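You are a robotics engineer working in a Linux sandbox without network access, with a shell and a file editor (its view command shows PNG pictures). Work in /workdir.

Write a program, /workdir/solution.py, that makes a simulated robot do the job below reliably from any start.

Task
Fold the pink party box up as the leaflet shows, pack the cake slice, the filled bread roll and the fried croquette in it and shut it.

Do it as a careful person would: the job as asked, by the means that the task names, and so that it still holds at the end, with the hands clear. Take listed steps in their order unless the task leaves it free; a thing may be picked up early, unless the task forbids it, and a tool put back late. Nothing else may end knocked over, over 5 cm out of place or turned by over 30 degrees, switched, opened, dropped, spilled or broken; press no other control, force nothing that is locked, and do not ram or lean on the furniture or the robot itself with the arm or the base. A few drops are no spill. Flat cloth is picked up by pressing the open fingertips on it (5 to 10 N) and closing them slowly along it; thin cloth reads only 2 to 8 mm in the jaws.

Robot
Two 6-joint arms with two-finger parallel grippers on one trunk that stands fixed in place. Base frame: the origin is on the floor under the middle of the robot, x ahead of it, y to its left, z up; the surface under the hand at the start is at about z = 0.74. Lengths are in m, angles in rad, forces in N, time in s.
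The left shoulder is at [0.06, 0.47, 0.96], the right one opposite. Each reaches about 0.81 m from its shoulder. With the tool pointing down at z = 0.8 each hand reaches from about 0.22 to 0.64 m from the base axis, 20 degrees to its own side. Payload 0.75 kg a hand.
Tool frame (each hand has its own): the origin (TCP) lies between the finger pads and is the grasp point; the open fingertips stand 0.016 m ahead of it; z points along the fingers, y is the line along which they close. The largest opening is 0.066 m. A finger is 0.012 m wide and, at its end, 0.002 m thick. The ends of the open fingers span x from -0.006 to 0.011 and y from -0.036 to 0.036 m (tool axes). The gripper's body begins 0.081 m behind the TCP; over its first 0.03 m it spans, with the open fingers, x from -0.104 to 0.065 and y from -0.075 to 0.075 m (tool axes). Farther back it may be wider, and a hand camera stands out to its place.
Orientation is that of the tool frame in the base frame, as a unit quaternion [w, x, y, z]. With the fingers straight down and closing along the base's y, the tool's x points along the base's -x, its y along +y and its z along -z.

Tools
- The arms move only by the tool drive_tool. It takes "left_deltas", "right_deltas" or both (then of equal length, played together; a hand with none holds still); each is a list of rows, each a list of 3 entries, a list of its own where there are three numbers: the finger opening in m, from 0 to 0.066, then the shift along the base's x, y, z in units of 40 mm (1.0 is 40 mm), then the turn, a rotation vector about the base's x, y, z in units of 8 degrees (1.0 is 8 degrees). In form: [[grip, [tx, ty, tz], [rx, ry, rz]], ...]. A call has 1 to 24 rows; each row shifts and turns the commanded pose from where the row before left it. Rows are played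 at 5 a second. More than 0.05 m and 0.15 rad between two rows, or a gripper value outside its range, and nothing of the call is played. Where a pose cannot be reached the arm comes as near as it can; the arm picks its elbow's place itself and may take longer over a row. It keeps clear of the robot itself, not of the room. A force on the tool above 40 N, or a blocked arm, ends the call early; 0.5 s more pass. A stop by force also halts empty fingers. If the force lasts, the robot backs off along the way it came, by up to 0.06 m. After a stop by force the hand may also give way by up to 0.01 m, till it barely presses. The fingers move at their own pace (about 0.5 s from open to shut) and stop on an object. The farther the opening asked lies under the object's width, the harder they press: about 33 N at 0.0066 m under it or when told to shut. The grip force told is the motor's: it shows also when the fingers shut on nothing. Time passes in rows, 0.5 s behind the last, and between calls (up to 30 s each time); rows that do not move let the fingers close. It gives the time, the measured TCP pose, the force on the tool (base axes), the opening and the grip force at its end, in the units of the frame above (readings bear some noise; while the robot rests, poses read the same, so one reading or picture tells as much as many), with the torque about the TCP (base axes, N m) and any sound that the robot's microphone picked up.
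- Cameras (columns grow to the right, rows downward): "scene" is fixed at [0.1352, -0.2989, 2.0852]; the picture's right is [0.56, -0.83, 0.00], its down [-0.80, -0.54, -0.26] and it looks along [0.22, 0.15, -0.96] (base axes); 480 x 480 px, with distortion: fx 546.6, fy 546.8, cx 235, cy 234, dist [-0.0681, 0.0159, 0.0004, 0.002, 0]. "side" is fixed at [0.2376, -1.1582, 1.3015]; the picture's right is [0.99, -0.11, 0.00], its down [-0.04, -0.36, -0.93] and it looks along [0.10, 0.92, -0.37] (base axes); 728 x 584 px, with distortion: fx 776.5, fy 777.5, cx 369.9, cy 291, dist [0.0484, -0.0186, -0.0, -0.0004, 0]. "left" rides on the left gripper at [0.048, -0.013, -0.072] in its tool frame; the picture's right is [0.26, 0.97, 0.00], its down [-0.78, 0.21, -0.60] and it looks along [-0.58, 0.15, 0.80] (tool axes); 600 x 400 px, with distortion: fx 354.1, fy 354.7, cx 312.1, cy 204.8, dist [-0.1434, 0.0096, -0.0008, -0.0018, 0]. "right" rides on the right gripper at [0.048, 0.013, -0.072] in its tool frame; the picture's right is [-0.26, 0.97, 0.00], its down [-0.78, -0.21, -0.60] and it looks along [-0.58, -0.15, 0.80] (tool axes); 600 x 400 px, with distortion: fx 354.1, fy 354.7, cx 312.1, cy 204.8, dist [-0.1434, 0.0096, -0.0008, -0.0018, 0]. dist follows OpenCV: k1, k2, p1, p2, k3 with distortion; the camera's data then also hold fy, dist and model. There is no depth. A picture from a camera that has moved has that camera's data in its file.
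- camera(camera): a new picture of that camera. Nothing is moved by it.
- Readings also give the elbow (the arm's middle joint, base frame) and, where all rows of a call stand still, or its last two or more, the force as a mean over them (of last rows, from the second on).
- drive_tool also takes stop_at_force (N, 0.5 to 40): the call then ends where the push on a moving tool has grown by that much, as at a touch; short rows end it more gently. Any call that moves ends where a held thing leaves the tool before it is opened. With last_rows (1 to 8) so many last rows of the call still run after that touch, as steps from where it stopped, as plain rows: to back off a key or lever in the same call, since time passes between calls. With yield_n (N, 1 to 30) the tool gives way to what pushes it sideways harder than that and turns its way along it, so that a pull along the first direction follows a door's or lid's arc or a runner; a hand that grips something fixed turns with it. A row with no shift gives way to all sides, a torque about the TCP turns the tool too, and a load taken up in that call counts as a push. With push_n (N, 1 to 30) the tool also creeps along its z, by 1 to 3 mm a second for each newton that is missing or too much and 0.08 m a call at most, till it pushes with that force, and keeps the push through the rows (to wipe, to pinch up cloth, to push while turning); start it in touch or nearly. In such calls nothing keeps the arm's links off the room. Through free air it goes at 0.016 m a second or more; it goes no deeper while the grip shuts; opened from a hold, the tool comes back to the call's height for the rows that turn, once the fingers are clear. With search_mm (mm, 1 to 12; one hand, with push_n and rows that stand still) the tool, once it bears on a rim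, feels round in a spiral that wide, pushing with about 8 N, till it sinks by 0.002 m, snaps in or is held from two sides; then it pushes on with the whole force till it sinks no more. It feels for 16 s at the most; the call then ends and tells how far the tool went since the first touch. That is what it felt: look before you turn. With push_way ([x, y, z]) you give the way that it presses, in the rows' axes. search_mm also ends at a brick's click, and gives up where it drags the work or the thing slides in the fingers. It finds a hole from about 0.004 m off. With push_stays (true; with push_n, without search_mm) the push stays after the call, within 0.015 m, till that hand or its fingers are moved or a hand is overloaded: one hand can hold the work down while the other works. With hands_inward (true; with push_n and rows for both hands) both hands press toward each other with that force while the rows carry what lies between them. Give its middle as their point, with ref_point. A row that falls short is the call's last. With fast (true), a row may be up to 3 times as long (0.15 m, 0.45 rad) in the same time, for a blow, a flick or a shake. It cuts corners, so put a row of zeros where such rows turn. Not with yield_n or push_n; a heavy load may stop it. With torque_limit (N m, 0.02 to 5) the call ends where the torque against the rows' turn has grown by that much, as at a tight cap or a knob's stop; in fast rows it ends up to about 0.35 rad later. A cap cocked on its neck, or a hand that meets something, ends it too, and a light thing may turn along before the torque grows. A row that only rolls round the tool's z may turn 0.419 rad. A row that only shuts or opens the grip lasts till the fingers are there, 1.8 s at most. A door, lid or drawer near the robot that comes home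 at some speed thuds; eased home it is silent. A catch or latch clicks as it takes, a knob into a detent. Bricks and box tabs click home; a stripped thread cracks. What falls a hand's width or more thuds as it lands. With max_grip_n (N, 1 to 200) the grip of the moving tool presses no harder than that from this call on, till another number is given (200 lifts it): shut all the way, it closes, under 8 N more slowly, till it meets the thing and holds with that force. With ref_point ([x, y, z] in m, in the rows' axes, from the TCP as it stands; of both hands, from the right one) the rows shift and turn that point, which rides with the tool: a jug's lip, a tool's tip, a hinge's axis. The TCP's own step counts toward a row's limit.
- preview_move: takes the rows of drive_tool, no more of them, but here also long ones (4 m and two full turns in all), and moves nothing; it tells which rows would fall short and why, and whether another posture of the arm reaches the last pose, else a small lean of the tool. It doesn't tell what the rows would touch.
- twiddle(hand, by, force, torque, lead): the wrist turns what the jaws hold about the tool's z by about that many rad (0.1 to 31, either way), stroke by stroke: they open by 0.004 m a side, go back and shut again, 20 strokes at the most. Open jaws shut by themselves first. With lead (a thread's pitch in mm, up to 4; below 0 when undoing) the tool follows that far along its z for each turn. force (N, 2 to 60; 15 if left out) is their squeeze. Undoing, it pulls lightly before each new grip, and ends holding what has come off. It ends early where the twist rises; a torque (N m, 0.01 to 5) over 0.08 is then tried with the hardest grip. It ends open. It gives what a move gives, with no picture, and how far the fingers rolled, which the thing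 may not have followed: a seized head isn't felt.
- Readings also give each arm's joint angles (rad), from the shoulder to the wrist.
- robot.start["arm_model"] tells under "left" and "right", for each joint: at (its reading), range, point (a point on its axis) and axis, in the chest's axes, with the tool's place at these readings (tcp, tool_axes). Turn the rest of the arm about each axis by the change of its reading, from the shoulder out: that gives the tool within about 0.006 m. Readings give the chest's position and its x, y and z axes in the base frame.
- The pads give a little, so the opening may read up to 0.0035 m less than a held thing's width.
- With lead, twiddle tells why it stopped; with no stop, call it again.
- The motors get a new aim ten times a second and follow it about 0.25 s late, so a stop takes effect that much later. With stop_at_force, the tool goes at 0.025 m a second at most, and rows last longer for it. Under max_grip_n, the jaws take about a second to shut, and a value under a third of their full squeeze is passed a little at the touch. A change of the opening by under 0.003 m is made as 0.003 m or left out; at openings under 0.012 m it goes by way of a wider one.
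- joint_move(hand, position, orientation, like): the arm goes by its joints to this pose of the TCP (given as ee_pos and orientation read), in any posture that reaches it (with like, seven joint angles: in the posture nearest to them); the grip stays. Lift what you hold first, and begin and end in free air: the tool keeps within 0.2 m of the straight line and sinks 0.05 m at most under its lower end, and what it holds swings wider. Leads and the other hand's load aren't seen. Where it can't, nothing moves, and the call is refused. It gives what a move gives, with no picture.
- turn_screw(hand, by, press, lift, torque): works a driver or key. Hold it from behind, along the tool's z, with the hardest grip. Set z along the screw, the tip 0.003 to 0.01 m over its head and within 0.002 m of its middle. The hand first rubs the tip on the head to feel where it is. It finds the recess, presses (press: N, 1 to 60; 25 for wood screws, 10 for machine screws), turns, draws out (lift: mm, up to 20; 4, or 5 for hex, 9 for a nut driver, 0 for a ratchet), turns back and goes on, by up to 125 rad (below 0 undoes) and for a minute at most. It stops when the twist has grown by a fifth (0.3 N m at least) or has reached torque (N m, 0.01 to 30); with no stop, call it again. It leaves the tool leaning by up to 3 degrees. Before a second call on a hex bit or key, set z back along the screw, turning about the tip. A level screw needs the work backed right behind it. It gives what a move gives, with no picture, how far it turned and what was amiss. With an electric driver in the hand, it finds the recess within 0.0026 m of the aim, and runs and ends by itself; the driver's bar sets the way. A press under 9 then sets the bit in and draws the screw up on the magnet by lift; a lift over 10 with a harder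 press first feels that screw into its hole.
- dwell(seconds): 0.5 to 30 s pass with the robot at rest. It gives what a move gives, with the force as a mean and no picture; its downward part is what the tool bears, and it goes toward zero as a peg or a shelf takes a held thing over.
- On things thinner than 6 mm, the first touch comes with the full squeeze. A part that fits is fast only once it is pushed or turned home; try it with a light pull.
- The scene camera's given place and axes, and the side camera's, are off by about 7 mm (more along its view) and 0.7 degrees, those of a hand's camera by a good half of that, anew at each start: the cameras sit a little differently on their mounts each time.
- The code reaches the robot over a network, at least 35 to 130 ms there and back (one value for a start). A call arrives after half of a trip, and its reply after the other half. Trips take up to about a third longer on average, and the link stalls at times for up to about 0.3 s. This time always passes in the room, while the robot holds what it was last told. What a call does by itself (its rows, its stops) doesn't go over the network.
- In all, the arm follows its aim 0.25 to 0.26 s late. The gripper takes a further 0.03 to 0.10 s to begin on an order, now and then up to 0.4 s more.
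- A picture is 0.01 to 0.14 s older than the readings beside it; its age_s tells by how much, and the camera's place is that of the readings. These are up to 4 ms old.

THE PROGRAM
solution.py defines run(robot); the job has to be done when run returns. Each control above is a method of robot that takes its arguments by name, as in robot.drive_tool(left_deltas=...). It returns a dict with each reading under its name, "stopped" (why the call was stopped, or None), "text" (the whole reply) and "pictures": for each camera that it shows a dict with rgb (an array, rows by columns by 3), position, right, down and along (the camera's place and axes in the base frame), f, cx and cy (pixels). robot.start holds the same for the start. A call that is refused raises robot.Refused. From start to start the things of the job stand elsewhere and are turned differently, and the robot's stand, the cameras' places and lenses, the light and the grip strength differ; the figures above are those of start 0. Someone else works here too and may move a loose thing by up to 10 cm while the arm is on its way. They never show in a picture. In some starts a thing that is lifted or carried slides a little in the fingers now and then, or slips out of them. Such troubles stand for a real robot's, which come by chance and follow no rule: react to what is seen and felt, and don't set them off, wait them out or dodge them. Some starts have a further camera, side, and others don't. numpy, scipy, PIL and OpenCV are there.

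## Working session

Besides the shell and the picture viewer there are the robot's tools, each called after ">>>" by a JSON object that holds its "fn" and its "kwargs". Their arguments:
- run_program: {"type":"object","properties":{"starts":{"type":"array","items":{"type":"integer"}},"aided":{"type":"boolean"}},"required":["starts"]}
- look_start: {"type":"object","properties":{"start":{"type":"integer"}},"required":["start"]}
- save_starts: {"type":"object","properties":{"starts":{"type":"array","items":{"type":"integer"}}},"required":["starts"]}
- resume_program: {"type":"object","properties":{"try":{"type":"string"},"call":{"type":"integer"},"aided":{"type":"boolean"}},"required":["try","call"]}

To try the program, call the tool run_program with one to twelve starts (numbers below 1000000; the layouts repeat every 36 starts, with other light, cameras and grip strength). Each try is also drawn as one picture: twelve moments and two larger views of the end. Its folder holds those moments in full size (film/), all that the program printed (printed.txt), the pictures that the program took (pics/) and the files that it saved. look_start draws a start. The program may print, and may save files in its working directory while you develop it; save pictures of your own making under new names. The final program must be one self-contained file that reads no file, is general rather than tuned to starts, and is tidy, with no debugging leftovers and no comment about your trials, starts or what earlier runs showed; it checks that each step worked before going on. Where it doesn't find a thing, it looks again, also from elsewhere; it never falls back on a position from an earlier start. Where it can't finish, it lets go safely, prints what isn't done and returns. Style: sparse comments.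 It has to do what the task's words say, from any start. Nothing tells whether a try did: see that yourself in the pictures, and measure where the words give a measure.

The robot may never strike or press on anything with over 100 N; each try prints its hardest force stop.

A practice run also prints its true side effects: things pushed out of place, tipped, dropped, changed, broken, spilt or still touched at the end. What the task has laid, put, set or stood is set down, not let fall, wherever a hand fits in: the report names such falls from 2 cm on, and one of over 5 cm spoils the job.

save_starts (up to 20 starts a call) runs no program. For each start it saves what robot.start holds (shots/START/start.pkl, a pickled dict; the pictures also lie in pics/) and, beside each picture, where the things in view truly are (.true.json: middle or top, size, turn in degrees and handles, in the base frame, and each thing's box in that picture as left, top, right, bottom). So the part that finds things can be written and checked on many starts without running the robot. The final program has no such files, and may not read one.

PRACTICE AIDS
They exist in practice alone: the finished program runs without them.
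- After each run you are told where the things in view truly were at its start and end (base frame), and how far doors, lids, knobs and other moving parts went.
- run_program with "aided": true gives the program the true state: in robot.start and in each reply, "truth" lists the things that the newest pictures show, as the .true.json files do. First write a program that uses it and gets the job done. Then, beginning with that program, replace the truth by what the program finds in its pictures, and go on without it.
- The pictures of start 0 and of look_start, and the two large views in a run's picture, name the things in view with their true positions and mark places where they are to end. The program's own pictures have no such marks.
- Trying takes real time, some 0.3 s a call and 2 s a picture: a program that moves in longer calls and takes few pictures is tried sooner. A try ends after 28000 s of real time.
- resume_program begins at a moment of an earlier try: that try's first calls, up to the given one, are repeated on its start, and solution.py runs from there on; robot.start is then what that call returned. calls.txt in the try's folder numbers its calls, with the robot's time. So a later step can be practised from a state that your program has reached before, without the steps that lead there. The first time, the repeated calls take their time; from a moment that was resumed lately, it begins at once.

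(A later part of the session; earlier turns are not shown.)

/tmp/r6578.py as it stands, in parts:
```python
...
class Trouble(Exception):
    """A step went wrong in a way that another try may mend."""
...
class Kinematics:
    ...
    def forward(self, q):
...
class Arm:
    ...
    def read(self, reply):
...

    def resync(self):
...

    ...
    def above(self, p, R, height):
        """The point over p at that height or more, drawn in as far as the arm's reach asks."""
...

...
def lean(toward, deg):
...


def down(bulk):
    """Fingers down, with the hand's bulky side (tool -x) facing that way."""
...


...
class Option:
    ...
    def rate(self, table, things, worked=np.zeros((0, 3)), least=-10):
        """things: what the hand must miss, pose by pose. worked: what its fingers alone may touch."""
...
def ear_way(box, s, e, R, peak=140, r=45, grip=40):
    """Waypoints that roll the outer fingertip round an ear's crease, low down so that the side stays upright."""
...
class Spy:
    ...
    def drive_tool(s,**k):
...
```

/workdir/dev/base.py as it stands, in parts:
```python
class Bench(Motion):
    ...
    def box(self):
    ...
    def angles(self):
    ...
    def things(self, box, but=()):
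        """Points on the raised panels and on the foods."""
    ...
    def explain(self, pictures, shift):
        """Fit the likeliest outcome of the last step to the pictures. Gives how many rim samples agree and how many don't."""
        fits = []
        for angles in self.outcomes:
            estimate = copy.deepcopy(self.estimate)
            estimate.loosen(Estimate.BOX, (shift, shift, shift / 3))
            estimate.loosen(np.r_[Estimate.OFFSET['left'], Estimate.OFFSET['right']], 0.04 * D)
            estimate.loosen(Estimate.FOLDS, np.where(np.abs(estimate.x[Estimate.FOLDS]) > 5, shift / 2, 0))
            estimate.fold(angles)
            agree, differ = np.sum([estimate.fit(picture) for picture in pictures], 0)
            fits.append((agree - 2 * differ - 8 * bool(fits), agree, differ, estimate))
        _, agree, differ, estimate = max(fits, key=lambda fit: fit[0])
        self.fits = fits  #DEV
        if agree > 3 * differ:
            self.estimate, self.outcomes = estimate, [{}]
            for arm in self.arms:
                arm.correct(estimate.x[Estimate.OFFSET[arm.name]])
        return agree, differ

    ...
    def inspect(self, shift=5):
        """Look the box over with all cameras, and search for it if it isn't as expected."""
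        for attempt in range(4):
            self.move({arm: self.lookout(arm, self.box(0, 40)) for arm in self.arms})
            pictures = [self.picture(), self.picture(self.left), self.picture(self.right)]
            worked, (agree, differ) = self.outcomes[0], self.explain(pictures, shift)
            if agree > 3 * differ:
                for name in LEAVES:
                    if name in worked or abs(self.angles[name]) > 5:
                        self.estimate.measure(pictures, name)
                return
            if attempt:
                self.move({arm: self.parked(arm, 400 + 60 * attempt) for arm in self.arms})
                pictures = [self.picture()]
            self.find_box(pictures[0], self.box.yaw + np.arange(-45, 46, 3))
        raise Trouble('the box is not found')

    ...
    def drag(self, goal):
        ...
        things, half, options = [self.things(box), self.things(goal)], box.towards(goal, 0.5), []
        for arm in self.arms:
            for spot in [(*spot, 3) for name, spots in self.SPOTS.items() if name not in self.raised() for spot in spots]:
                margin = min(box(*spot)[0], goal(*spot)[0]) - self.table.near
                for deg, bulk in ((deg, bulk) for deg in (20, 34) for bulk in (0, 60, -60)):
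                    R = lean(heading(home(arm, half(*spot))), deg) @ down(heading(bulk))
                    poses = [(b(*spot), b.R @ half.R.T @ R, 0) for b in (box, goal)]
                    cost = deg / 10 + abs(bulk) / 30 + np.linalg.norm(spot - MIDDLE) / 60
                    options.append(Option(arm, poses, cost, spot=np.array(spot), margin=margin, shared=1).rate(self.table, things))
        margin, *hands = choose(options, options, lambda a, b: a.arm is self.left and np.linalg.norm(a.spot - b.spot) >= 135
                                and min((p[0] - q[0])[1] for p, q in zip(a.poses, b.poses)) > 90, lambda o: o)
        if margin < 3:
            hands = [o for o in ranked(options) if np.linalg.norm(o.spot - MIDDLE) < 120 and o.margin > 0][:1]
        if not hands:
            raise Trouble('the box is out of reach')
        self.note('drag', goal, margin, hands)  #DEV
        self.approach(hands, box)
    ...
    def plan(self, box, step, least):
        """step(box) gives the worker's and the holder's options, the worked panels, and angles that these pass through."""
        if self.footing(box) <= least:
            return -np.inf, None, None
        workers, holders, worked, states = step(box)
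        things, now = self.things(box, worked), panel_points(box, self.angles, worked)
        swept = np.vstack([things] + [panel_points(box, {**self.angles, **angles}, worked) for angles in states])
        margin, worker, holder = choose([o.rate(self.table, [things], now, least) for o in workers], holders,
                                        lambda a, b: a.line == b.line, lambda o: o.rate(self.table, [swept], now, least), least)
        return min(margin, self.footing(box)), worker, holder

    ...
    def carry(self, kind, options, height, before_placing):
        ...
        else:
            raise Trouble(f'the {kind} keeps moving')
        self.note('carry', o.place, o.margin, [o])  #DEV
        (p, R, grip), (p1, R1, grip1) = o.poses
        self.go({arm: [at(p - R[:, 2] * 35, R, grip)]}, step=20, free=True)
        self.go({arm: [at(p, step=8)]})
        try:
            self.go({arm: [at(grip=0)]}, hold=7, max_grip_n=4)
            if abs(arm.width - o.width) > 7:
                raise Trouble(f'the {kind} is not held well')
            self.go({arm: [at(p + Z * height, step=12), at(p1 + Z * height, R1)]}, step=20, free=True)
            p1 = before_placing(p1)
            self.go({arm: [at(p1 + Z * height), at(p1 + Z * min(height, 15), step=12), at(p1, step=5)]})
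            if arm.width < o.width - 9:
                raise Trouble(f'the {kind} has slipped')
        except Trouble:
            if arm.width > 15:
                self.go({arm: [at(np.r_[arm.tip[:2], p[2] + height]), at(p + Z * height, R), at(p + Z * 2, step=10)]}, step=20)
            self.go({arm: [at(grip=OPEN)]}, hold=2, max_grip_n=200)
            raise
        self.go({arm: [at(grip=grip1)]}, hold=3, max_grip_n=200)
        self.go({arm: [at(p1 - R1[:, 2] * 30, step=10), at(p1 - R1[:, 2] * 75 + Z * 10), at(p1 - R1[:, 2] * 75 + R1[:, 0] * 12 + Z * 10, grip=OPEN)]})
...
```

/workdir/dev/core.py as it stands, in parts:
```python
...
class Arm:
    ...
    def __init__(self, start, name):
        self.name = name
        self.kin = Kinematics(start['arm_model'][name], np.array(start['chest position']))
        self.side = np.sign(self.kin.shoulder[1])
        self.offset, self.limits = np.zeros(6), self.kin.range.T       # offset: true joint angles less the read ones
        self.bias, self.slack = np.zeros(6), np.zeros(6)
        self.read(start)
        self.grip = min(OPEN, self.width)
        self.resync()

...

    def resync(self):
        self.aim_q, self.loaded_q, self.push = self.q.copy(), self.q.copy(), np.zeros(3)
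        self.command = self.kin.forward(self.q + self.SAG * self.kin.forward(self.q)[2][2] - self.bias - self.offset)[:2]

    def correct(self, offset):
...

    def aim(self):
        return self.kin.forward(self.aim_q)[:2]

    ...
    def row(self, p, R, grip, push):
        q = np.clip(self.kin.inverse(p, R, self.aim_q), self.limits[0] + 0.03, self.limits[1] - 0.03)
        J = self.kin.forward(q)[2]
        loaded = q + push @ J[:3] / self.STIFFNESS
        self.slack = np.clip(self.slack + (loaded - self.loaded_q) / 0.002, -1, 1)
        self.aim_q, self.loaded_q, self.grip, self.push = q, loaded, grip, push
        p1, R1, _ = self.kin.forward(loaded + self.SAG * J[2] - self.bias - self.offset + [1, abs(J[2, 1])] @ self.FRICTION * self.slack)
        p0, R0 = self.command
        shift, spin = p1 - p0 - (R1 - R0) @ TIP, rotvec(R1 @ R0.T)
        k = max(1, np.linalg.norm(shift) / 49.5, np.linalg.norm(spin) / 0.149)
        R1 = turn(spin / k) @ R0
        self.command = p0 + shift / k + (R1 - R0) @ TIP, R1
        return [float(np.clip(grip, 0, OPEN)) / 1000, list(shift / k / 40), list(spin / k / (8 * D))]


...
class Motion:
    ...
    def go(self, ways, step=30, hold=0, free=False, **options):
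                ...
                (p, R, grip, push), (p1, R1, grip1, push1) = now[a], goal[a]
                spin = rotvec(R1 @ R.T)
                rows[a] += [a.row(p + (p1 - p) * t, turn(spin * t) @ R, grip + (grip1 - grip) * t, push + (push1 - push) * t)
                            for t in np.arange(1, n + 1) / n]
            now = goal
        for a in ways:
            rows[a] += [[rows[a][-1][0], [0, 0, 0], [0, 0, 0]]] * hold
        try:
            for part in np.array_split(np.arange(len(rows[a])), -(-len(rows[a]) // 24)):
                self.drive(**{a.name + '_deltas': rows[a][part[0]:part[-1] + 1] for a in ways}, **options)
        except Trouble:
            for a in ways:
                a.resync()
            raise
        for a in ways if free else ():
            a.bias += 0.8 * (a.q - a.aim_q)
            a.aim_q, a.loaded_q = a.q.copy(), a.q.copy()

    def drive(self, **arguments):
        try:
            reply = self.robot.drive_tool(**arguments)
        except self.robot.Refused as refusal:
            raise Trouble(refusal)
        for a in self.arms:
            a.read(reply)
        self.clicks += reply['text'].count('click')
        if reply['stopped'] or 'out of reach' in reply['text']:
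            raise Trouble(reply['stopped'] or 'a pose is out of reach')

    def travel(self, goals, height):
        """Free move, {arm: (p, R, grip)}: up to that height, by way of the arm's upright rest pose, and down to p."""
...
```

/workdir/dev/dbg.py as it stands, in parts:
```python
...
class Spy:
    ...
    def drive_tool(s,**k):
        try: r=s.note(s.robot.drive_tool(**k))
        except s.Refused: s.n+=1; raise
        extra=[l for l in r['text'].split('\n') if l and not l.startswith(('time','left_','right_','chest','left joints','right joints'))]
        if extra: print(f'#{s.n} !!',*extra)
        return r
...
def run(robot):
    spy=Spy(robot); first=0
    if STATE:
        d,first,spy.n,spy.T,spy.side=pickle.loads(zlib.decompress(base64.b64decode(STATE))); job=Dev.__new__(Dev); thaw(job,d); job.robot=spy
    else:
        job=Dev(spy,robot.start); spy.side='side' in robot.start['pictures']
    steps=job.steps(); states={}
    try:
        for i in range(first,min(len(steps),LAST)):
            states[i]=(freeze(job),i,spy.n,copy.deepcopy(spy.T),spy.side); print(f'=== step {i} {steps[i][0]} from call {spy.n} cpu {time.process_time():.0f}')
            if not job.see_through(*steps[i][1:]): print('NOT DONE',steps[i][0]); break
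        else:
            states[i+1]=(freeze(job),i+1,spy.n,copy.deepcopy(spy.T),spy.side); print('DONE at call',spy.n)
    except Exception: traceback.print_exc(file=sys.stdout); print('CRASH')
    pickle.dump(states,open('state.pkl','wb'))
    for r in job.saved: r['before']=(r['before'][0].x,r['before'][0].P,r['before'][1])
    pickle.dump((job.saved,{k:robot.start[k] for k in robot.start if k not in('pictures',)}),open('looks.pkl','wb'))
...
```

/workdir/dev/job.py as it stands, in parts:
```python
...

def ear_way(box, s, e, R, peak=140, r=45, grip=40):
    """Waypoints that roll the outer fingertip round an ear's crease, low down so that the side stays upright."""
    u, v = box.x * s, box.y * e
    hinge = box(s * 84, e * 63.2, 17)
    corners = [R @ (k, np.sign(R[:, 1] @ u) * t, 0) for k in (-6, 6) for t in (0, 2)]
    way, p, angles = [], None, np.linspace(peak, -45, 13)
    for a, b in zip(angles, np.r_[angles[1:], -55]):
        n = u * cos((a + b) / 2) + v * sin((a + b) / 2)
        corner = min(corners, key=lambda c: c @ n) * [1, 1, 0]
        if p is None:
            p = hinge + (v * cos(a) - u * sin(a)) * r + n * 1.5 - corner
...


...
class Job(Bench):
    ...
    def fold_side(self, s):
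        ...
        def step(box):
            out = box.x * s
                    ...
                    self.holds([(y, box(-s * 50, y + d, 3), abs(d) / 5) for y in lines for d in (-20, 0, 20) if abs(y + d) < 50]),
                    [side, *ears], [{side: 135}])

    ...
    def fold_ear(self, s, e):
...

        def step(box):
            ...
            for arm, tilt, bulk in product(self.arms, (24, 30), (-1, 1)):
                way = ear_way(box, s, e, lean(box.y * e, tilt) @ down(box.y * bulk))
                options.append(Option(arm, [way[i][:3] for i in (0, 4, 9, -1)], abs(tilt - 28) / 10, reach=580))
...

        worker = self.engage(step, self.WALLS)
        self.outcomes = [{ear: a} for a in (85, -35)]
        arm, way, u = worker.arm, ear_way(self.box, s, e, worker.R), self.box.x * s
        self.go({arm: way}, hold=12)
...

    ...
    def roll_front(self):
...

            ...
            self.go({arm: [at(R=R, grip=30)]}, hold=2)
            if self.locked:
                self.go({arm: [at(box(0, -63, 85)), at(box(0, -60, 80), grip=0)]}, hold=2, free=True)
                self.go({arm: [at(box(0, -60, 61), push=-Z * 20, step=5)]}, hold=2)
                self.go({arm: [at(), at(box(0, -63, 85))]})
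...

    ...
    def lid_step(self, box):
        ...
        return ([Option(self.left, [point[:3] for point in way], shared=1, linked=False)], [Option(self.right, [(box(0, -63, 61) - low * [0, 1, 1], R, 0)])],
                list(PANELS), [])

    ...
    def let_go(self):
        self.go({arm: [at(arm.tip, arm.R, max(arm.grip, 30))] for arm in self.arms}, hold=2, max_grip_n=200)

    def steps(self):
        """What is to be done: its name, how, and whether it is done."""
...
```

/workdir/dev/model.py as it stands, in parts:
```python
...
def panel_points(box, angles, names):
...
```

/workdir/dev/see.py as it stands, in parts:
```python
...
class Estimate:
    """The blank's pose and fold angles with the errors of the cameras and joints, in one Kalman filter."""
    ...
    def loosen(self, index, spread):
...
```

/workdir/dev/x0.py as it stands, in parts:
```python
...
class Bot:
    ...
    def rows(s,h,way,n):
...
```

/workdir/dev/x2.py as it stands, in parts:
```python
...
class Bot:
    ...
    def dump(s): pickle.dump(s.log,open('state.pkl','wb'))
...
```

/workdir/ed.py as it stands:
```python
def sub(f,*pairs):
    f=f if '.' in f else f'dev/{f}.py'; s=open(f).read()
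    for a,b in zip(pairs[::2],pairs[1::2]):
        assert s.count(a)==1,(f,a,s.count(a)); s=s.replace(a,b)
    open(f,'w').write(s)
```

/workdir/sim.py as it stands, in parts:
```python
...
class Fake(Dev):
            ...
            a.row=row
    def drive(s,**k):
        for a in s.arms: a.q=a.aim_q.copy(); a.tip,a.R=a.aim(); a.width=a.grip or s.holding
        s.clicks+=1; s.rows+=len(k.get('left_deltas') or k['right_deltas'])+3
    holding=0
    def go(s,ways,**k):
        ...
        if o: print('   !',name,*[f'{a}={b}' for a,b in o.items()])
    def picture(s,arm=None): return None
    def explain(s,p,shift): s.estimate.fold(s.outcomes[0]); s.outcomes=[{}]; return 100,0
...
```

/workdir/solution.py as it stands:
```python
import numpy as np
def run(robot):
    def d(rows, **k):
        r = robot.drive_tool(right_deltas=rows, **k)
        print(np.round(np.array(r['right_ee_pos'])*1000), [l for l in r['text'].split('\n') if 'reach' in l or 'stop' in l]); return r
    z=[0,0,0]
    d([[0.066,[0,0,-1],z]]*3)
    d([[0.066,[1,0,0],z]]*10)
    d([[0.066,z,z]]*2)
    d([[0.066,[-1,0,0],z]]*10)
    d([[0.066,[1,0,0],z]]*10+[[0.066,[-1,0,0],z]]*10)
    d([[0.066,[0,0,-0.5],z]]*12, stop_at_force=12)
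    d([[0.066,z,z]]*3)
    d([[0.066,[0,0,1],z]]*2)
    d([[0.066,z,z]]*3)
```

```bash
cd /workdir && python3 - <<'EOF'
from ed import sub
sub('core',"""    def resync(self):
        self.aim_q, self.loaded_q, self.push = self.q.copy(), self.q.copy(), np.zeros(3)
        self.command = self.kin.forward(self.q + self.SAG * self.kin.forward(self.q)[2][2] - self.bias - self.offset)[:2]
""","""    def resync(self, hanging=True):
        \"\"\"Tell the commanded pose from the measured one: the arm hangs from it, but a stop makes them the same.\"\"\"
        self.aim_q, self.loaded_q, self.push = self.q.copy(), self.q.copy(), np.zeros(3)
        self.command = self.kin.forward(self.q - self.offset + hanging * (self.SAG * self.kin.forward(self.q)[2][2] - self.bias))[:2]
""",
"""        try:
            for part in np.array_split(np.arange(len(rows[a])), -(-len(rows[a]) // 24)):
                self.drive(**{a.name + '_deltas': rows[a][part[0]:part[-1] + 1] for a in ways}, **options)
        except Trouble:
            for a in ways:
                a.resync()
            raise
        for a in ways if free else ():
            a.bias += 0.8 * (a.q - a.aim_q)
            a.aim_q, a.loaded_q = a.q.copy(), a.q.copy()

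    def drive(self, **arguments):
        try:
            reply = self.robot.drive_tool(**arguments)
        except self.robot.Refused as refusal:
            raise Trouble(refusal)
        for a in self.arms:
            a.read(reply)
        self.clicks += reply['text'].count('click')
        if reply['stopped'] or 'out of reach' in reply['text']:
            raise Trouble(reply['stopped'] or 'a pose is out of reach')
""","""        for part in np.array_split(np.arange(len(rows[a])), -(-len(rows[a]) // 24)):
            self.drive({a: rows[a][part[0]:part[-1] + 1] for a in ways}, **options)
        for a in ways if free else ():
            a.learn()

    def drive(self, rows, **options):
        try:
            reply = self.robot.drive_tool(**{a.name + '_deltas': rows[a] for a in rows}, **options)
            for a in self.arms:
                a.read(reply)
        except self.robot.Refused as refusal:
            reply = {'stopped': None, 'text': f'out of reach: {refusal}'}
        self.clicks += reply['text'].count('click')
        if reply['stopped'] or 'out of reach' in reply['text']:
            for a in self.arms if reply['stopped'] else rows:
                a.resync(not reply['stopped'])
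            raise Trouble(reply['stopped'] or 'a pose is out of reach')
""",
"""    def aim(self):
""","""    def learn(self):
        \"\"\"At rest in free air: what friction doesn't explain of the error trims later moves.\"\"\"
        if np.linalg.norm(self.tip - self.aim()[0]) > 20:
            self.resync()
        error = self.q - self.aim_q
        change = 0.5 * (error - np.clip(error, self.friction * (self.slack - 1), self.friction * (self.slack + 1)))
        self.bias, self.aim_q, self.loaded_q = self.bias + change, self.aim_q + change, self.loaded_q + change

    def aim(self):
""",
"        p1, R1, _ = self.kin.forward(loaded + self.SAG * J[2] - self.bias - self.offset + [1, abs(J[2, 1])] @ self.FRICTION * self.slack)",
"        self.friction = [1, abs(J[2, 1])] @ self.FRICTION\n        p1, R1, _ = self.kin.forward(loaded + self.SAG * J[2] - self.bias - self.offset + self.friction * self.slack)",
"self.bias, self.slack = np.zeros(6), np.zeros(6)","self.bias, self.slack, self.friction = np.zeros((3, 6))")
sub('base',"""            estimate.loosen(Estimate.FOLDS, np.where(np.abs(estimate.x[Estimate.FOLDS]) > 5, shift / 2, 0))
""","""            estimate.loosen(Estimate.FOLDS, np.where(np.abs(estimate.x[Estimate.FOLDS]) > 5, shift / 5, 0))
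""","fits.append((agree - 2 * differ - 8 * bool(fits),","fits.append((agree / 15 - differ - 12 * bool(fits),",
"""                for name in LEAVES:
                    if name in worked or abs(self.angles[name]) > 5:
""","""                for name in LEAVES:
                    if name in worked:
""",
"margin=margin, shared=1)","margin=margin, shared=1, graze=9)",
"""        things, now = self.things(box, worked), panel_points(box, self.angles, worked)
""","""        things, now = self.things(box, worked), panel_points(box, self.angles, worked)
        last = np.vstack([things, panel_points(box, {**self.angles, **states[-1]}, worked[1:] if worked[0][0] == 'side' == list(states[-1])[0][0] else [])])
""",
"o.rate(self.table, [things], now, least) for o in workers","o.rate(self.table, [things, last], now, least) for o in workers",
"""            if abs(arm.width - o.width) > 7:
""","""            held = arm.width
            if not o.width - 14 < held < o.width + 6:
""","if arm.width < o.width - 9:","if arm.width < held - 7:")
sub('job',"def ear_way(box, s, e, R, peak=140, r=45, grip=40):","def ear_way(box, s, e, R, start, peak=140, r=45, grip=40):",
"np.linspace(peak, -45, 13)","np.linspace(peak, start - 4, 13)","np.r_[angles[1:], -55]","np.r_[angles[1:], start - 14]",
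"way = ear_way(box, s, e, lean(box.y * e, tilt) @ down(box.y * bulk))","way = ear_way(box, s, e, lean(box.y * e, tilt) @ down(box.y * bulk), self.angles[ear])",
"ear_way(self.box, s, e, worker.R)","ear_way(self.box, s, e, worker.R, self.angles[ear])",
"self.outcomes = [{ear: a} for a in (85, -35)]","self.outcomes = [{('side', s): 88, ear: a} for a in (85, self.angles[ear])]",
"[side, *ears], [{side: 135}])","[side, *ears], [{side: 135}, {side: 160, **dict.fromkeys(ears, -77)}])",
"""            if self.locked:
""","""            if self.locked:
                del self.outcomes[1:]
""",
"list(PANELS), [])","list(PANELS), [{}])",
"""        self.go({arm: [at(arm.tip, arm.R, max(arm.grip, 30))] for arm in self.arms}, hold=2, max_grip_n=200)
""","""        self.go({arm: [at(arm.tip, arm.R, max(arm.grip, 30))] for arm in self.arms}, hold=2, max_grip_n=200)
        self.go({arm: [at(arm.above(arm.tip, arm.R, 100))] for arm in self.arms}, step=15, free=True)
""")
sub('sim.py',"def drive(s,**k):","def drive(s,rows,**k):","len(k.get('left_deltas') or k['right_deltas'])","len(list(rows.values())[0])")
sub('dbg',"""        if extra: print(""","""        extra=[l for l in extra if not l.startswith('stops so far')]
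        if extra: print(""",
"    def picture(s,arm=None):","""    moves=[]
    def drive(s,rows,**k):
        super().drive(rows,**k); f=sys._getframe(1); L=f.f_locals
        if L['part'][-1]==len(L['rows'][L['a']])-1:
            for a in rows: s.moves.append(dict(n=s.robot.n,arm=a.name,by=sys._getframe(3).f_code.co_name,free=L['free'],hold=L['hold'],aim=a.aim_q.copy(),q=a.q.copy(),slack=a.slack.copy(),F=a.friction.copy(),push=a.push.copy(),bias=a.bias.copy(),last=np.array([r[1] for r in rows[a][-3:]])*40,J=a.kin.forward(a.q)[2]))
    def picture(s,arm=None):""",
"    spy=Spy(robot); first=0\n","    spy=Spy(robot); first=0; real=sys.stdout; sys.stdout=open('log.txt','w')\n",
"    pickle.dump(states,open('state.pkl','wb'))\n","""    pickle.dump(states,open('state.pkl','wb')); pickle.dump(job.moves,open('moves.pkl','wb')); sys.stdout.close(); sys.stdout=real; step=''; L=open('log.txt').read().split('\\n'); out=[]
    for l in L:
        if l.startswith('==='): step=l.split()[2]
        elif l.startswith(('trying','while','NOT','DONE')): out.append(step+' '+l[:70])
        elif l=='CRASH': out+=L[L.index(l)-4:L.index(l)]
    print('\\n'.join(out[:4]+out[4:][-4:]),'cpu',round(time.process_time()))
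""")
EOF
grep -n "last = " dev/base.py
```

```text
216:        last = np.vstack([things, panel_points(box, {**self.angles, **states[-1]}, worked[1:] if worked[0][0] == 'side' == list(states[-1])[0][0] else [])])
```

```bash
cd /workdir && ls && wc -l dev/*.py && cat build.py && cat dev/core.py
```

```text
an1.py
build.py
cal.py
cal2.py
cal3.py
dev
dry.py
ed.py
fg.py
fg2.py
fmap.py
hand.py
ident.py
mont.py
old
p1.py
pics
pk.py
pv.py
r1.py
r2.py
rect.py
rp.py
runs
shots
sim.py
solution.py
start0
top.py
v
vh.py
vs.py
vt.py
   322 dev/base.py
    30 dev/c1.py
   250 dev/core.py
    97 dev/dbg.py
    22 dev/e1.py
    14 dev/e10.py
    12 dev/e11.py
    19 dev/e2.py
    22 dev/e3.py
    23 dev/e4.py
    20 dev/e5.py
    17 dev/e6.py
    13 dev/e7.py
    15 dev/e8.py
    17 dev/e9.py
   346 dev/job.py
    25 dev/kin.py
    84 dev/model.py
   271 dev/ops.py
   121 dev/plan.py
   316 dev/see.py
     3 dev/t.py
    70 dev/x0.py
   118 dev/x1.py
   131 dev/x2.py
  2378 total
import sys,glob,pickle,base64,zlib,re
# build.py final | build.py [from=RUN_startN:STEP] [last=N] [film=a,b] [extra=file]
A=dict(a.split('=') for a in sys.argv[1:] if '=' in a)
parts=[open(f'dev/{n}.py').read() for n in ('core','model','see','plan','base','job')]
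src='\n\n'.join(parts)
if 'final' in sys.argv:
    src=''.join(l for l in src.splitlines(True) if '#DEV' not in l)
else:
    st=None
    if 'from' in A:
        r,k=A['from'].split(':'); s=pickle.load(open(f'runs/{r}/state.pkl','rb'))[int(k)]; st=base64.b64encode(zlib.compress(pickle.dumps(s))).decode(); print('resume',r,'call',s[2])
    src+=f"\nSTATE={st!r}\nLAST={A.get('last',99)}\nFILM={A.get('film','').split(',')}\n"+open('dev/dbg.py').read()+(open(f"dev/{A['extra']}.py").read() if 'extra' in A else '')
compile(src,'solution.py','exec'); open(A.get('out','solution.py'),'w').write(src)
import copy
from functools import partial
from itertools import product

import cv2
import numpy as np
from scipy.spatial import ConvexHull
from scipy.spatial.transform import Rotation as Rot

D = np.pi / 180
X, Y, Z = np.eye(3)
TABLE = 740.0            # all lengths are in mm
TIP = np.array([2.7, 0, 16.3])      # the point between the fingertips, in the tool frame
OPEN = 66.0


class Trouble(Exception):
    """A step went wrong in a way that another try may mend."""


def unit(v):
    v = np.asarray(v, float)
    return v / np.linalg.norm(v)


def rot(axis, deg):
    x, y, z = unit(axis)
    k = np.array([[0, -z, y], [z, 0, -x], [-y, x, 0]])
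    return np.eye(3) + np.sin(deg * D) * k + (1 - np.cos(deg * D)) * k @ k


def rotvec(R):
    return Rot.from_matrix(R).as_rotvec()


def turn(v):
    return Rot.from_rotvec(v).as_matrix()


def frame(z, y):
    z = unit(z)
    y = unit(y - z * (y @ z))
    return np.column_stack([np.cross(y, z), y, z])


def sin(deg):
    return np.sin(deg * D)


def cos(deg):
    return np.cos(deg * D)


def wrap(deg):
    return (deg + 180) % 360 - 180


JOINTS = [0, 1, 3, 4, 5, 6]


class Kinematics:
    """Six joints to the point between the fingertips, and back."""

    def __init__(self, model, chest):
        self.at = np.array(model['at'])[JOINTS]
        self.range = np.array(model['range'])[JOINTS]
        self.points = (np.array(model['point'])[JOINTS] + chest) * 1000
        self.axes = np.array([unit(a) for a in np.array(model['axis'])[JOINTS]])
        u, _, v = np.linalg.svd(np.array(model['tool_axes']).T)
        self.R = u @ v
        self.tip = (np.array(model['tcp']) + chest) * 1000 + self.R @ TIP
        self.shoulder, elbow, wrist = self.points[[1, 2, 4]]
        self.upper, self.fore = np.linalg.norm(elbow - self.shoulder), np.linalg.norm(wrist - elbow)
        self.hand = self.R.T @ (self.tip - wrist)
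        self.angles = self.arm_angles(wrist)

    def forward(self, q):
        R, t, A, P = np.eye(3), np.zeros(3), [], []
        for axis, point, Ri in zip(self.axes, self.points, turn(self.axes * (q - self.at)[:, None])):
            A.append(R @ axis)
            P.append(R @ point + t)
            t, R = t + R @ (point - Ri @ point), R @ Ri
        p = R @ self.tip + t
        return p, R @ self.R, np.vstack([np.cross(A, p - np.array(P)).T, np.transpose(A)])

    def reach(self, p, R):
        return np.linalg.norm(p - R @ self.hand - self.shoulder)

    def arm_angles(self, wrist):
        d = wrist - self.shoulder
        a, b, c = self.upper, self.fore, min(np.linalg.norm(d), self.upper + self.fore - 1)
        rise = np.arctan2(d[2], np.hypot(d[0], d[1])) + np.arccos((a * a + c * c - b * b) / (2 * a * c))
        return np.array([np.arctan2(d[1], d[0]) * self.axes[0, 2], -rise, -np.arccos((a * a + b * b - c * c) / (2 * a * b))])

    def inverse(self, p, R, near=None):
        q = self.at.copy()
        q[:3] += self.arm_angles(p - R @ self.hand) - self.angles
        q[3:] = 0
        _, R0, J = self.forward(q)
        roll, pitch, last = J[3:, 3:].T
        B = frame(roll, pitch)
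        a, b, c = Rot.from_matrix(B.T @ R @ R0.T @ B).as_euler('ZYZ')
        options = [np.array([a, b, c]), np.array([a + np.pi, -b, c + np.pi])]
        goal = np.zeros(3) if near is None else near[3:]
        options = [goal + (o * [1, 1, np.sign(roll @ last)] - goal + np.pi) % (2 * np.pi) - np.pi for o in options]
        q[3:] = options[0] if near is None else min(options, key=lambda o: np.abs(o - goal).sum())
        for _ in range(2):
            p1, R1, J = self.forward(q)
            J[:3] /= 1000
            step = J.T @ np.linalg.solve(J @ J.T + 1e-5 * np.eye(6), np.r_[(p - p1) / 1000, rotvec(R @ R1.T)])
            q += np.clip(step, -0.02, 0.02)
        return q


class Arm:
    """Turns wanted fingertip poses and forces into rows, allowing for the joints' sag and friction."""
    FRICTION = np.array([[3, 2, 8.3, 2.5, 2, 5], [0.01, 0.021, 0, 0, 0, 0]]) * 1e-3      # at no reach, and per mm
    SAG = np.array([0, 63, 0, 0, 40, 0]) * 1e-6
    STIFFNESS = np.array([97, 230, 300, 50, 160, 20]) * 1e3

    def __init__(self, start, name):
        self.name = name
        self.kin = Kinematics(start['arm_model'][name], np.array(start['chest position']))
        self.side = np.sign(self.kin.shoulder[1])
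        self.offset, self.limits = np.zeros(6), self.kin.range.T       # offset: true joint angles less the read ones
        self.bias, self.slack, self.friction = np.zeros((3, 6))
        self.read(start)
        self.grip = min(OPEN, self.width)
        self.resync()

    def read(self, reply):
        w, x, y, z = reply[self.name + '_orientation']
        R = Rot.from_quat([x, y, z, w]).as_matrix()
        tip = np.array(reply[self.name + '_ee_pos']) * 1000 + R @ TIP
        self.q = self.kin.inverse(tip, R, np.array(reply[self.name + '_joint angles'])[JOINTS]) + self.offset
        self.tip, self.R, _ = self.kin.forward(self.q)
        self.width = reply[self.name + '_grip_width'] * 1000

    def resync(self, hanging=True):
        """Tell the commanded pose from the measured one: the arm hangs from it, but a stop makes them the same."""
        self.aim_q, self.loaded_q, self.push = self.q.copy(), self.q.copy(), np.zeros(3)
        self.command = self.kin.forward(self.q - self.offset + hanging * (self.SAG * self.kin.forward(self.q)[2][2] - self.bias))[:2]

    def correct(self, offset):
        change, self.offset = offset - self.offset, offset.copy()
        self.limits = self.kin.range.T + [np.maximum(offset, 0), np.minimum(offset, 0)]
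        self.q, self.aim_q, self.loaded_q = self.q + change, self.aim_q + change, self.loaded_q + change
        self.tip, self.R, _ = self.kin.forward(self.q)

    def learn(self):
        """At rest in free air: what friction doesn't explain of the error trims later moves."""
        if np.linalg.norm(self.tip - self.aim()[0]) > 20:
            self.resync()
        error = self.q - self.aim_q
        change = 0.5 * (error - np.clip(error, self.friction * (self.slack - 1), self.friction * (self.slack + 1)))
        self.bias, self.aim_q, self.loaded_q = self.bias + change, self.aim_q + change, self.loaded_q + change

    def aim(self):
        return self.kin.forward(self.aim_q)[:2]

    def above(self, p, R, height):
        """The point over p at that height or more, drawn in as far as the arm's reach asks."""
        p = np.r_[p[:2], max(p[2], TABLE + height)]
        return p + unit((self.kin.shoulder - p) * [1, 1, 0]) * max(self.kin.reach(p, R) - 594, 0) * 1.1

    def upright(self, p, R, rest, near):
        """The joints at the rest pose, with the hand stood up from this pose without a spin."""
        q, tilt = self.kin.inverse(p, R, near), np.cross(R[:, 2], -Z)
        for t in (0.25, 0.5, 0.75, 1):
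            q = self.kin.inverse(p + (rest - p) * t, turn(tilt / np.sinc(np.arccos(min(-R[2, 2], 1)) / np.pi) * t) @ R, q)
        return np.clip(q, self.limits[0] + 0.3, self.limits[1] - 0.3)

    def row(self, p, R, grip, push):
        q = np.clip(self.kin.inverse(p, R, self.aim_q), self.limits[0] + 0.03, self.limits[1] - 0.03)
        J = self.kin.forward(q)[2]
        loaded = q + push @ J[:3] / self.STIFFNESS
        self.slack = np.clip(self.slack + (loaded - self.loaded_q) / 0.002, -1, 1)
        self.aim_q, self.loaded_q, self.grip, self.push = q, loaded, grip, push
        self.friction = [1, abs(J[2, 1])] @ self.FRICTION
        p1, R1, _ = self.kin.forward(loaded + self.SAG * J[2] - self.bias - self.offset + self.friction * self.slack)
        p0, R0 = self.command
        shift, spin = p1 - p0 - (R1 - R0) @ TIP, rotvec(R1 @ R0.T)
        k = max(1, np.linalg.norm(shift) / 49.5, np.linalg.norm(spin) / 0.149)
        R1 = turn(spin / k) @ R0
        self.command = p0 + shift / k + (R1 - R0) @ TIP, R1
        return [float(np.clip(grip, 0, OPEN)) / 1000, list(shift / k / 40), list(spin / k / (8 * D))]


def at(p=None, R=None, grip=None, push=(0, 0, 0), step=None):
    """A waypoint; what is None stays as it was. step is the longest shift of a row on the way there."""
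    return p, R, grip, np.array(push, float), step


class Motion:
    def __init__(self, robot, start):
        self.robot, self.clicks = robot, 0
        self.arms = self.left, self.right = Arm(start, 'left'), Arm(start, 'right')

    def go(self, ways, step=30, hold=0, free=False, **options):
        """Play waypoints, {arm: [...]}, in step, then rest for hold rows. After a free move the rest error trims later moves."""
        now = {a: (*a.aim(), a.grip, a.push) for a in ways}
        rows = {a: [] for a in ways}
        for i in range(max(map(len, ways.values()))):
            goal, n = dict(now), 1
            for a, way in ways.items():
                if i < len(way):
                    p, R, _, push = now[a]
                    *goal[a], longest = [old if new is None else new for new, old in zip(way[i], (*now[a], step))]
                    n = max(n, np.linalg.norm(goal[a][0] - p) / longest, np.linalg.norm(rotvec(goal[a][1] @ R.T)) / (7.5 * D),
                            np.linalg.norm(goal[a][3] - push) / 5)
            n = int(np.ceil(n - 1e-3))
            for a in ways:
                (p, R, grip, push), (p1, R1, grip1, push1) = now[a], goal[a]
                spin = rotvec(R1 @ R.T)
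                rows[a] += [a.row(p + (p1 - p) * t, turn(spin * t) @ R, grip + (grip1 - grip) * t, push + (push1 - push) * t)
                            for t in np.arange(1, n + 1) / n]
            now = goal
        for a in ways:
            rows[a] += [[rows[a][-1][0], [0, 0, 0], [0, 0, 0]]] * hold
        for part in np.array_split(np.arange(len(rows[a])), -(-len(rows[a]) // 24)):
            self.drive({a: rows[a][part[0]:part[-1] + 1] for a in ways}, **options)
        for a in ways if free else ():
            a.learn()

    def drive(self, rows, **options):
        try:
            reply = self.robot.drive_tool(**{a.name + '_deltas': rows[a] for a in rows}, **options)
            for a in self.arms:
                a.read(reply)
        except self.robot.Refused as refusal:
            reply = {'stopped': None, 'text': f'out of reach: {refusal}'}
        self.clicks += reply['text'].count('click')
        if reply['stopped'] or 'out of reach' in reply['text']:
            for a in self.arms if reply['stopped'] else rows:
                a.resync(not reply['stopped'])
            raise Trouble(reply['stopped'] or 'a pose is out of reach')

    def travel(self, goals, height):
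        """Free move, {arm: (p, R, grip)}: up to that height, by way of the arm's upright rest pose, and down to p."""
        ways, spins = {}, {}
        for a, (p, R, grip) in goals.items():
            rest = np.array([370, 225 * a.side, TABLE + max(height, 120)])
            p0, R0 = a.aim()
            spins[a] = a.upright(p0, R0, rest, a.aim_q), a.upright(p, R, rest, None)
            ways[a] = ([at(a.above(p0, R0, height), step=25), at(rest, a.kin.forward(spins[a][0])[1])],
                       [at(a.above(p, R, height), R, grip), at(p, step=25)])
        n = 1 + int(max(abs(q1 - q0).max() for q0, q1 in spins.values()) / 1.5)
        for a, (q0, q1) in spins.items():
            ways[a] = ways[a][0] + [at(R=a.kin.forward(q)[1]) for q in np.linspace(q0, q1, n + 1)[1:]] + ways[a][1]
        self.go(ways, step=40, free=True)
```

```bash
cd /workdir && cat dev/model.py && cat dev/plan.py
```

```text
def mirrored(half):
    return half + [(-x, y) for x, y in half[::-1]]


def blank_panels():
    """name: (parent, a point of the crease, the way away from it, outline), in the flat blank's axes."""
    panels = {
        'base': (None, None, None, mirrored([(81.5, -66.6), (81.5, 66.7)])),
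        'front': ('base', (0, -66.6), (0, -1), mirrored([(80.5, -124.5), (80.5, -66.6)])),
        'top': ('front', (0, -124.5), (0, -1), mirrored([(79.5, -131.5), (79.5, -124.5)])),
        'inner': ('top', (0, -131.5), (0, -1), mirrored([(28, -188), (29, -190.5), (63, -190.5), (64, -188), (78, -188), (79, -131.5)])),
        'back': ('base', (0, 66.7), (0, 1), mirrored([(80.5, 66.7), (80.5, 124.6)])),
        'lid': ('back', (0, 124.6), (0, 1), mirrored([(77.2, 124.6), (77.2, 247.1)])),
        'flap': ('lid', (0, 247.1), (0, 1), mirrored([(72, 247.1), (59, 296.7)]))}
    for s in (-1, 1):
        def side(points, e=1):
            return [(s * x, e * y) for x, y in points]
        panels['side', s] = ('base', (s * 81.5, 0), (s, 0), side([(81.5, -63.2), (139.7, -63.2), (139.7, 63.2), (81.5, 63.2)]))
        panels['wing', s] = ('lid', (s * 77.2, 0), (s, 0),
                             side([(77.2, 128), (96, 138), (111, 151), (122, 166), (127, 183), (127, 219), (77.2, 240)]))
        for e in (-1, 1):
            panels['ear', s, e] = (('side', s), (0, e * 63.2), (0, e),
                                   side([(83.5, 63.2), (139.7, 63.2), (139.7, 104), (129, 122.2), (83.5, 122.2)], e))
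    return panels


PANELS = blank_panels()
LEAVES = [name for name in PANELS if name == 'flap' or name[0] in ('side', 'ear', 'wing')]
MIDDLE = np.array([0, 54, 0])


def panel_frames(angles):
    """Each panel's turn and shift from the flat blank, at these fold angles."""
    frames = {}
    for name, (parent, point, out, _) in PANELS.items():
        if parent is None:
            frames[name] = np.eye(3), np.zeros(3)
            continue
        R0, t0 = frames[parent]
        R, c = rot((out[1], -out[0], 0), angles.get(name, 0)), np.r_[point, 1.5]
        frames[name] = R0 @ R, t0 + R0 @ (c - R @ c)
    return frames


class Pose:
    """Where the blank lies; called with a point in the blank's axes, it gives that point in the base frame."""

    def __init__(self, x, y, yaw):
        self.c, self.yaw, self.R = np.array([x, y, TABLE]), yaw, rot(Z, yaw)
        self.x, self.y = self.R[:, 0], self.R[:, 1]

    def __call__(self, x, y, z=0):
        return self.c + self.R @ np.array([x, y, z], float)

    def carried(self, other, p):
        """Where a point that goes with the blank in this pose lies in the other."""
        return other(*(self.R.T @ (p - self.c)))

    def near(self, other, shift, turned):
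        return np.linalg.norm(other.c - self.c) < shift and abs(wrap(other.yaw - self.yaw)) < turned

    def towards(self, other, share):
        return centred(self(*MIDDLE) * (1 - share) + other(*MIDDLE) * share, self.yaw + wrap(other.yaw - self.yaw) * share)


def centred(middle, yaw):
    return Pose(*(middle - rot(Z, yaw) @ MIDDLE)[:2], yaw)


def panel_points(box, angles, names):
    clouds = [np.zeros((0, 3))]
    for name, (R, t) in panel_frames(angles).items():
        if name in names:
            outline = np.array(PANELS[name][3])
            edge = np.vstack([np.linspace(a, b, int(np.linalg.norm(b - a) / 8) + 2) for a, b in zip(outline, np.roll(outline, 1, 0))])
            points = np.vstack([edge, (edge[::2] + outline.mean(0)) / 2])
            clouds.append((np.c_[points, np.full(len(points), 1.5)] @ R.T + t) @ box.R.T + box.c)
    return np.vstack(clouds)


def on_panel(box, name, angles, x, y, z=0):
    """A point of the flat blank, on the outside of the card unless z is given, at these fold angles."""
    R, t = panel_frames(angles)[name]
    return box(*(R @ (x, y, z) + t))
PLATFORM = 184.0, 833.0      # front edge and top of the robot's own base plate


def lean(toward, deg):
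    return rot(np.cross(Z, toward), deg)


def down(bulk):
    """Fingers down, with the hand's bulky side (tool -x) facing that way."""
    return frame(-Z, np.cross(Z, bulk))


def heading(deg):
    return np.array([cos(deg), sin(deg), 0])


def home(arm, p):
    d = arm.kin.shoulder - p
    return np.arctan2(d[1], d[0]) / D


def pad(R, side, grip=OPEN):
    """From the tip of the finger on that side to the point between the tips."""
    return -np.sign(side @ R[:, 1]) * R[:, 1] * grip / 2


def hand_blocks(grip):
    """The hand as blocks (x, y and z ranges) about the point between the tips: body first, then fingers."""
    blocks = [(-22, 22, -75, 75, -113, -88), (22, 65, -18, 18, -110, -80), (-104, -55, -22, 22, -145, -108),
              (-55, 30, -30, 30, -150, -113), (-28, 28, -28, 28, -240, -150)]
    for w, y0, y1, z0, z1 in ((12, 1, 11, -25, -12), (17, 3, 17, -38, -25), (22, 4, 24, -52, -38), (26, 5, 31, -88, -52)):
        blocks += [(-w, w, grip / 2 + y0, grip / 2 + y1, z0, z1), (-w, w, -grip / 2 - y1, -grip / 2 - y0, z0, z1)]
    blocks = np.array(blocks, float).reshape(-1, 3, 2)
    return blocks.mean(2), np.diff(blocks)[..., 0] / 2


GRID = np.array([(x, y, z) for x in (-1, 0, 1) for y in (-1, -0.5, 0, 0.5, 1) for z in (-1, 0, 1)])


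class Hand:
    def __init__(self, p, R, grip):
        self.p, self.R = p, R
        self.centres, self.halves = hand_blocks(grip)
        self.points = (self.centres[:, None] + self.halves[:, None] * GRID).reshape(-1, 3) @ R.T + p
        self.body = self.points[:5 * len(GRID)]

    def gap(self, points, blocks=slice(None)):
        local = (points - self.p) @ self.R
        local = local[np.linalg.norm(local + 100 * Z, axis=1) < 200]
        d = np.abs(local[:, None] - self.centres[blocks]) - self.halves[blocks]
        return np.min(np.linalg.norm(np.maximum(d, 0), axis=2) + np.minimum(d.max(2), 0), initial=99)


class Option:
    """One way for an arm to do a step, with the smallest margin (mm) that it leaves."""
    reach, margin, graze, line, linked, shared, hands = 592, 99, 4, 0, True, None, None

    def __init__(self, arm, poses, cost=0.0, **data):
        self.arm, self.poses, self.cost = arm, poses, cost
        self.__dict__.update(data)
        self.p, self.R, self.grip = poses[0]

    def margins(self, table, things, worked):
        kin, q = self.arm.kin, None
        self.why = 'given'  #DEV
        yield self.margin
        self.why = 'reach'  #DEV
        yield self.reach - max(kin.reach(p, R) for p, R, _ in self.poses)
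        for i, pose in enumerate(self.poses):
            hand = Hand(*pose)
            self.hands.append(hand)
            self.why = 'platform'  #DEV
            yield np.maximum(hand.points[:, 0] - PLATFORM[0], hand.points[:, 2] - PLATFORM[1]).min() - 10
            self.why = 'table'  #DEV
            yield min(hand.body[:, 2].min() - TABLE - 5, table.room(hand.points))
            self.why = 'things'  #DEV
            yield min(hand.gap(things[min(i, len(things) - 1)]) + self.graze, hand.gap(worked, slice(5)))
        for p, R, _ in self.poses:
            q = kin.inverse(p, R, q if self.linked else None)
            self.why = 'j' + str(np.argmin((q - self.arm.limits) * [[1], [-1]]))  #DEV
            yield min(np.min((q - self.arm.limits) * [[1], [-1]]) / D * 1.5, q[4] / D - 10)

    def rate(self, table, things, worked=np.zeros((0, 3)), least=-10):
        """things: what the hand must miss, pose by pose. worked: what its fingers alone may touch."""
        if self.hands is None:
            self.hands = []
            why = 'given'  #DEV
            for margin in self.margins(table, things, worked):
                if margin < self.margin: why = self.why  #DEV
                self.margin = min(self.margin, margin)
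                if margin <= least:
                    self.margin = -np.inf
                    break
            self.why = why  #DEV
        return self

    @property
    def merit(self):
        return worth(self.margin) - self.cost


def worth(margin):
    return min(margin, 18) - max(10 - margin, 0)


def ranked(options):
    return sorted((o for o in options if o.margin > -np.inf), key=lambda o: -o.merit)


def choose(workers, holders, match, rate, least=-10):
    """The best matching pair of options that keeps the hands apart, after its smallest margin."""
    best, choice, holders, most = -np.inf, (-np.inf, None, None), sorted(holders, key=lambda o: o.cost), worth(99)
    for w in ranked(workers):
        for h in holders:
            if w.merit + 2 * most - h.cost <= best:
                break
            if w.arm is not h.arm and match(w, h) and w.merit + rate(h).merit + most > best:
                apart = min(min(a.gap(h.hands[0].points), h.hands[0].gap(a.points)) for a in w.hands[:w.shared]) - 8
                if w.merit + h.merit + worth(apart) > best and apart > least:
                    best, choice = w.merit + h.merit + worth(apart), (min(w.margin, h.margin, apart), w, h)
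    return choice
```

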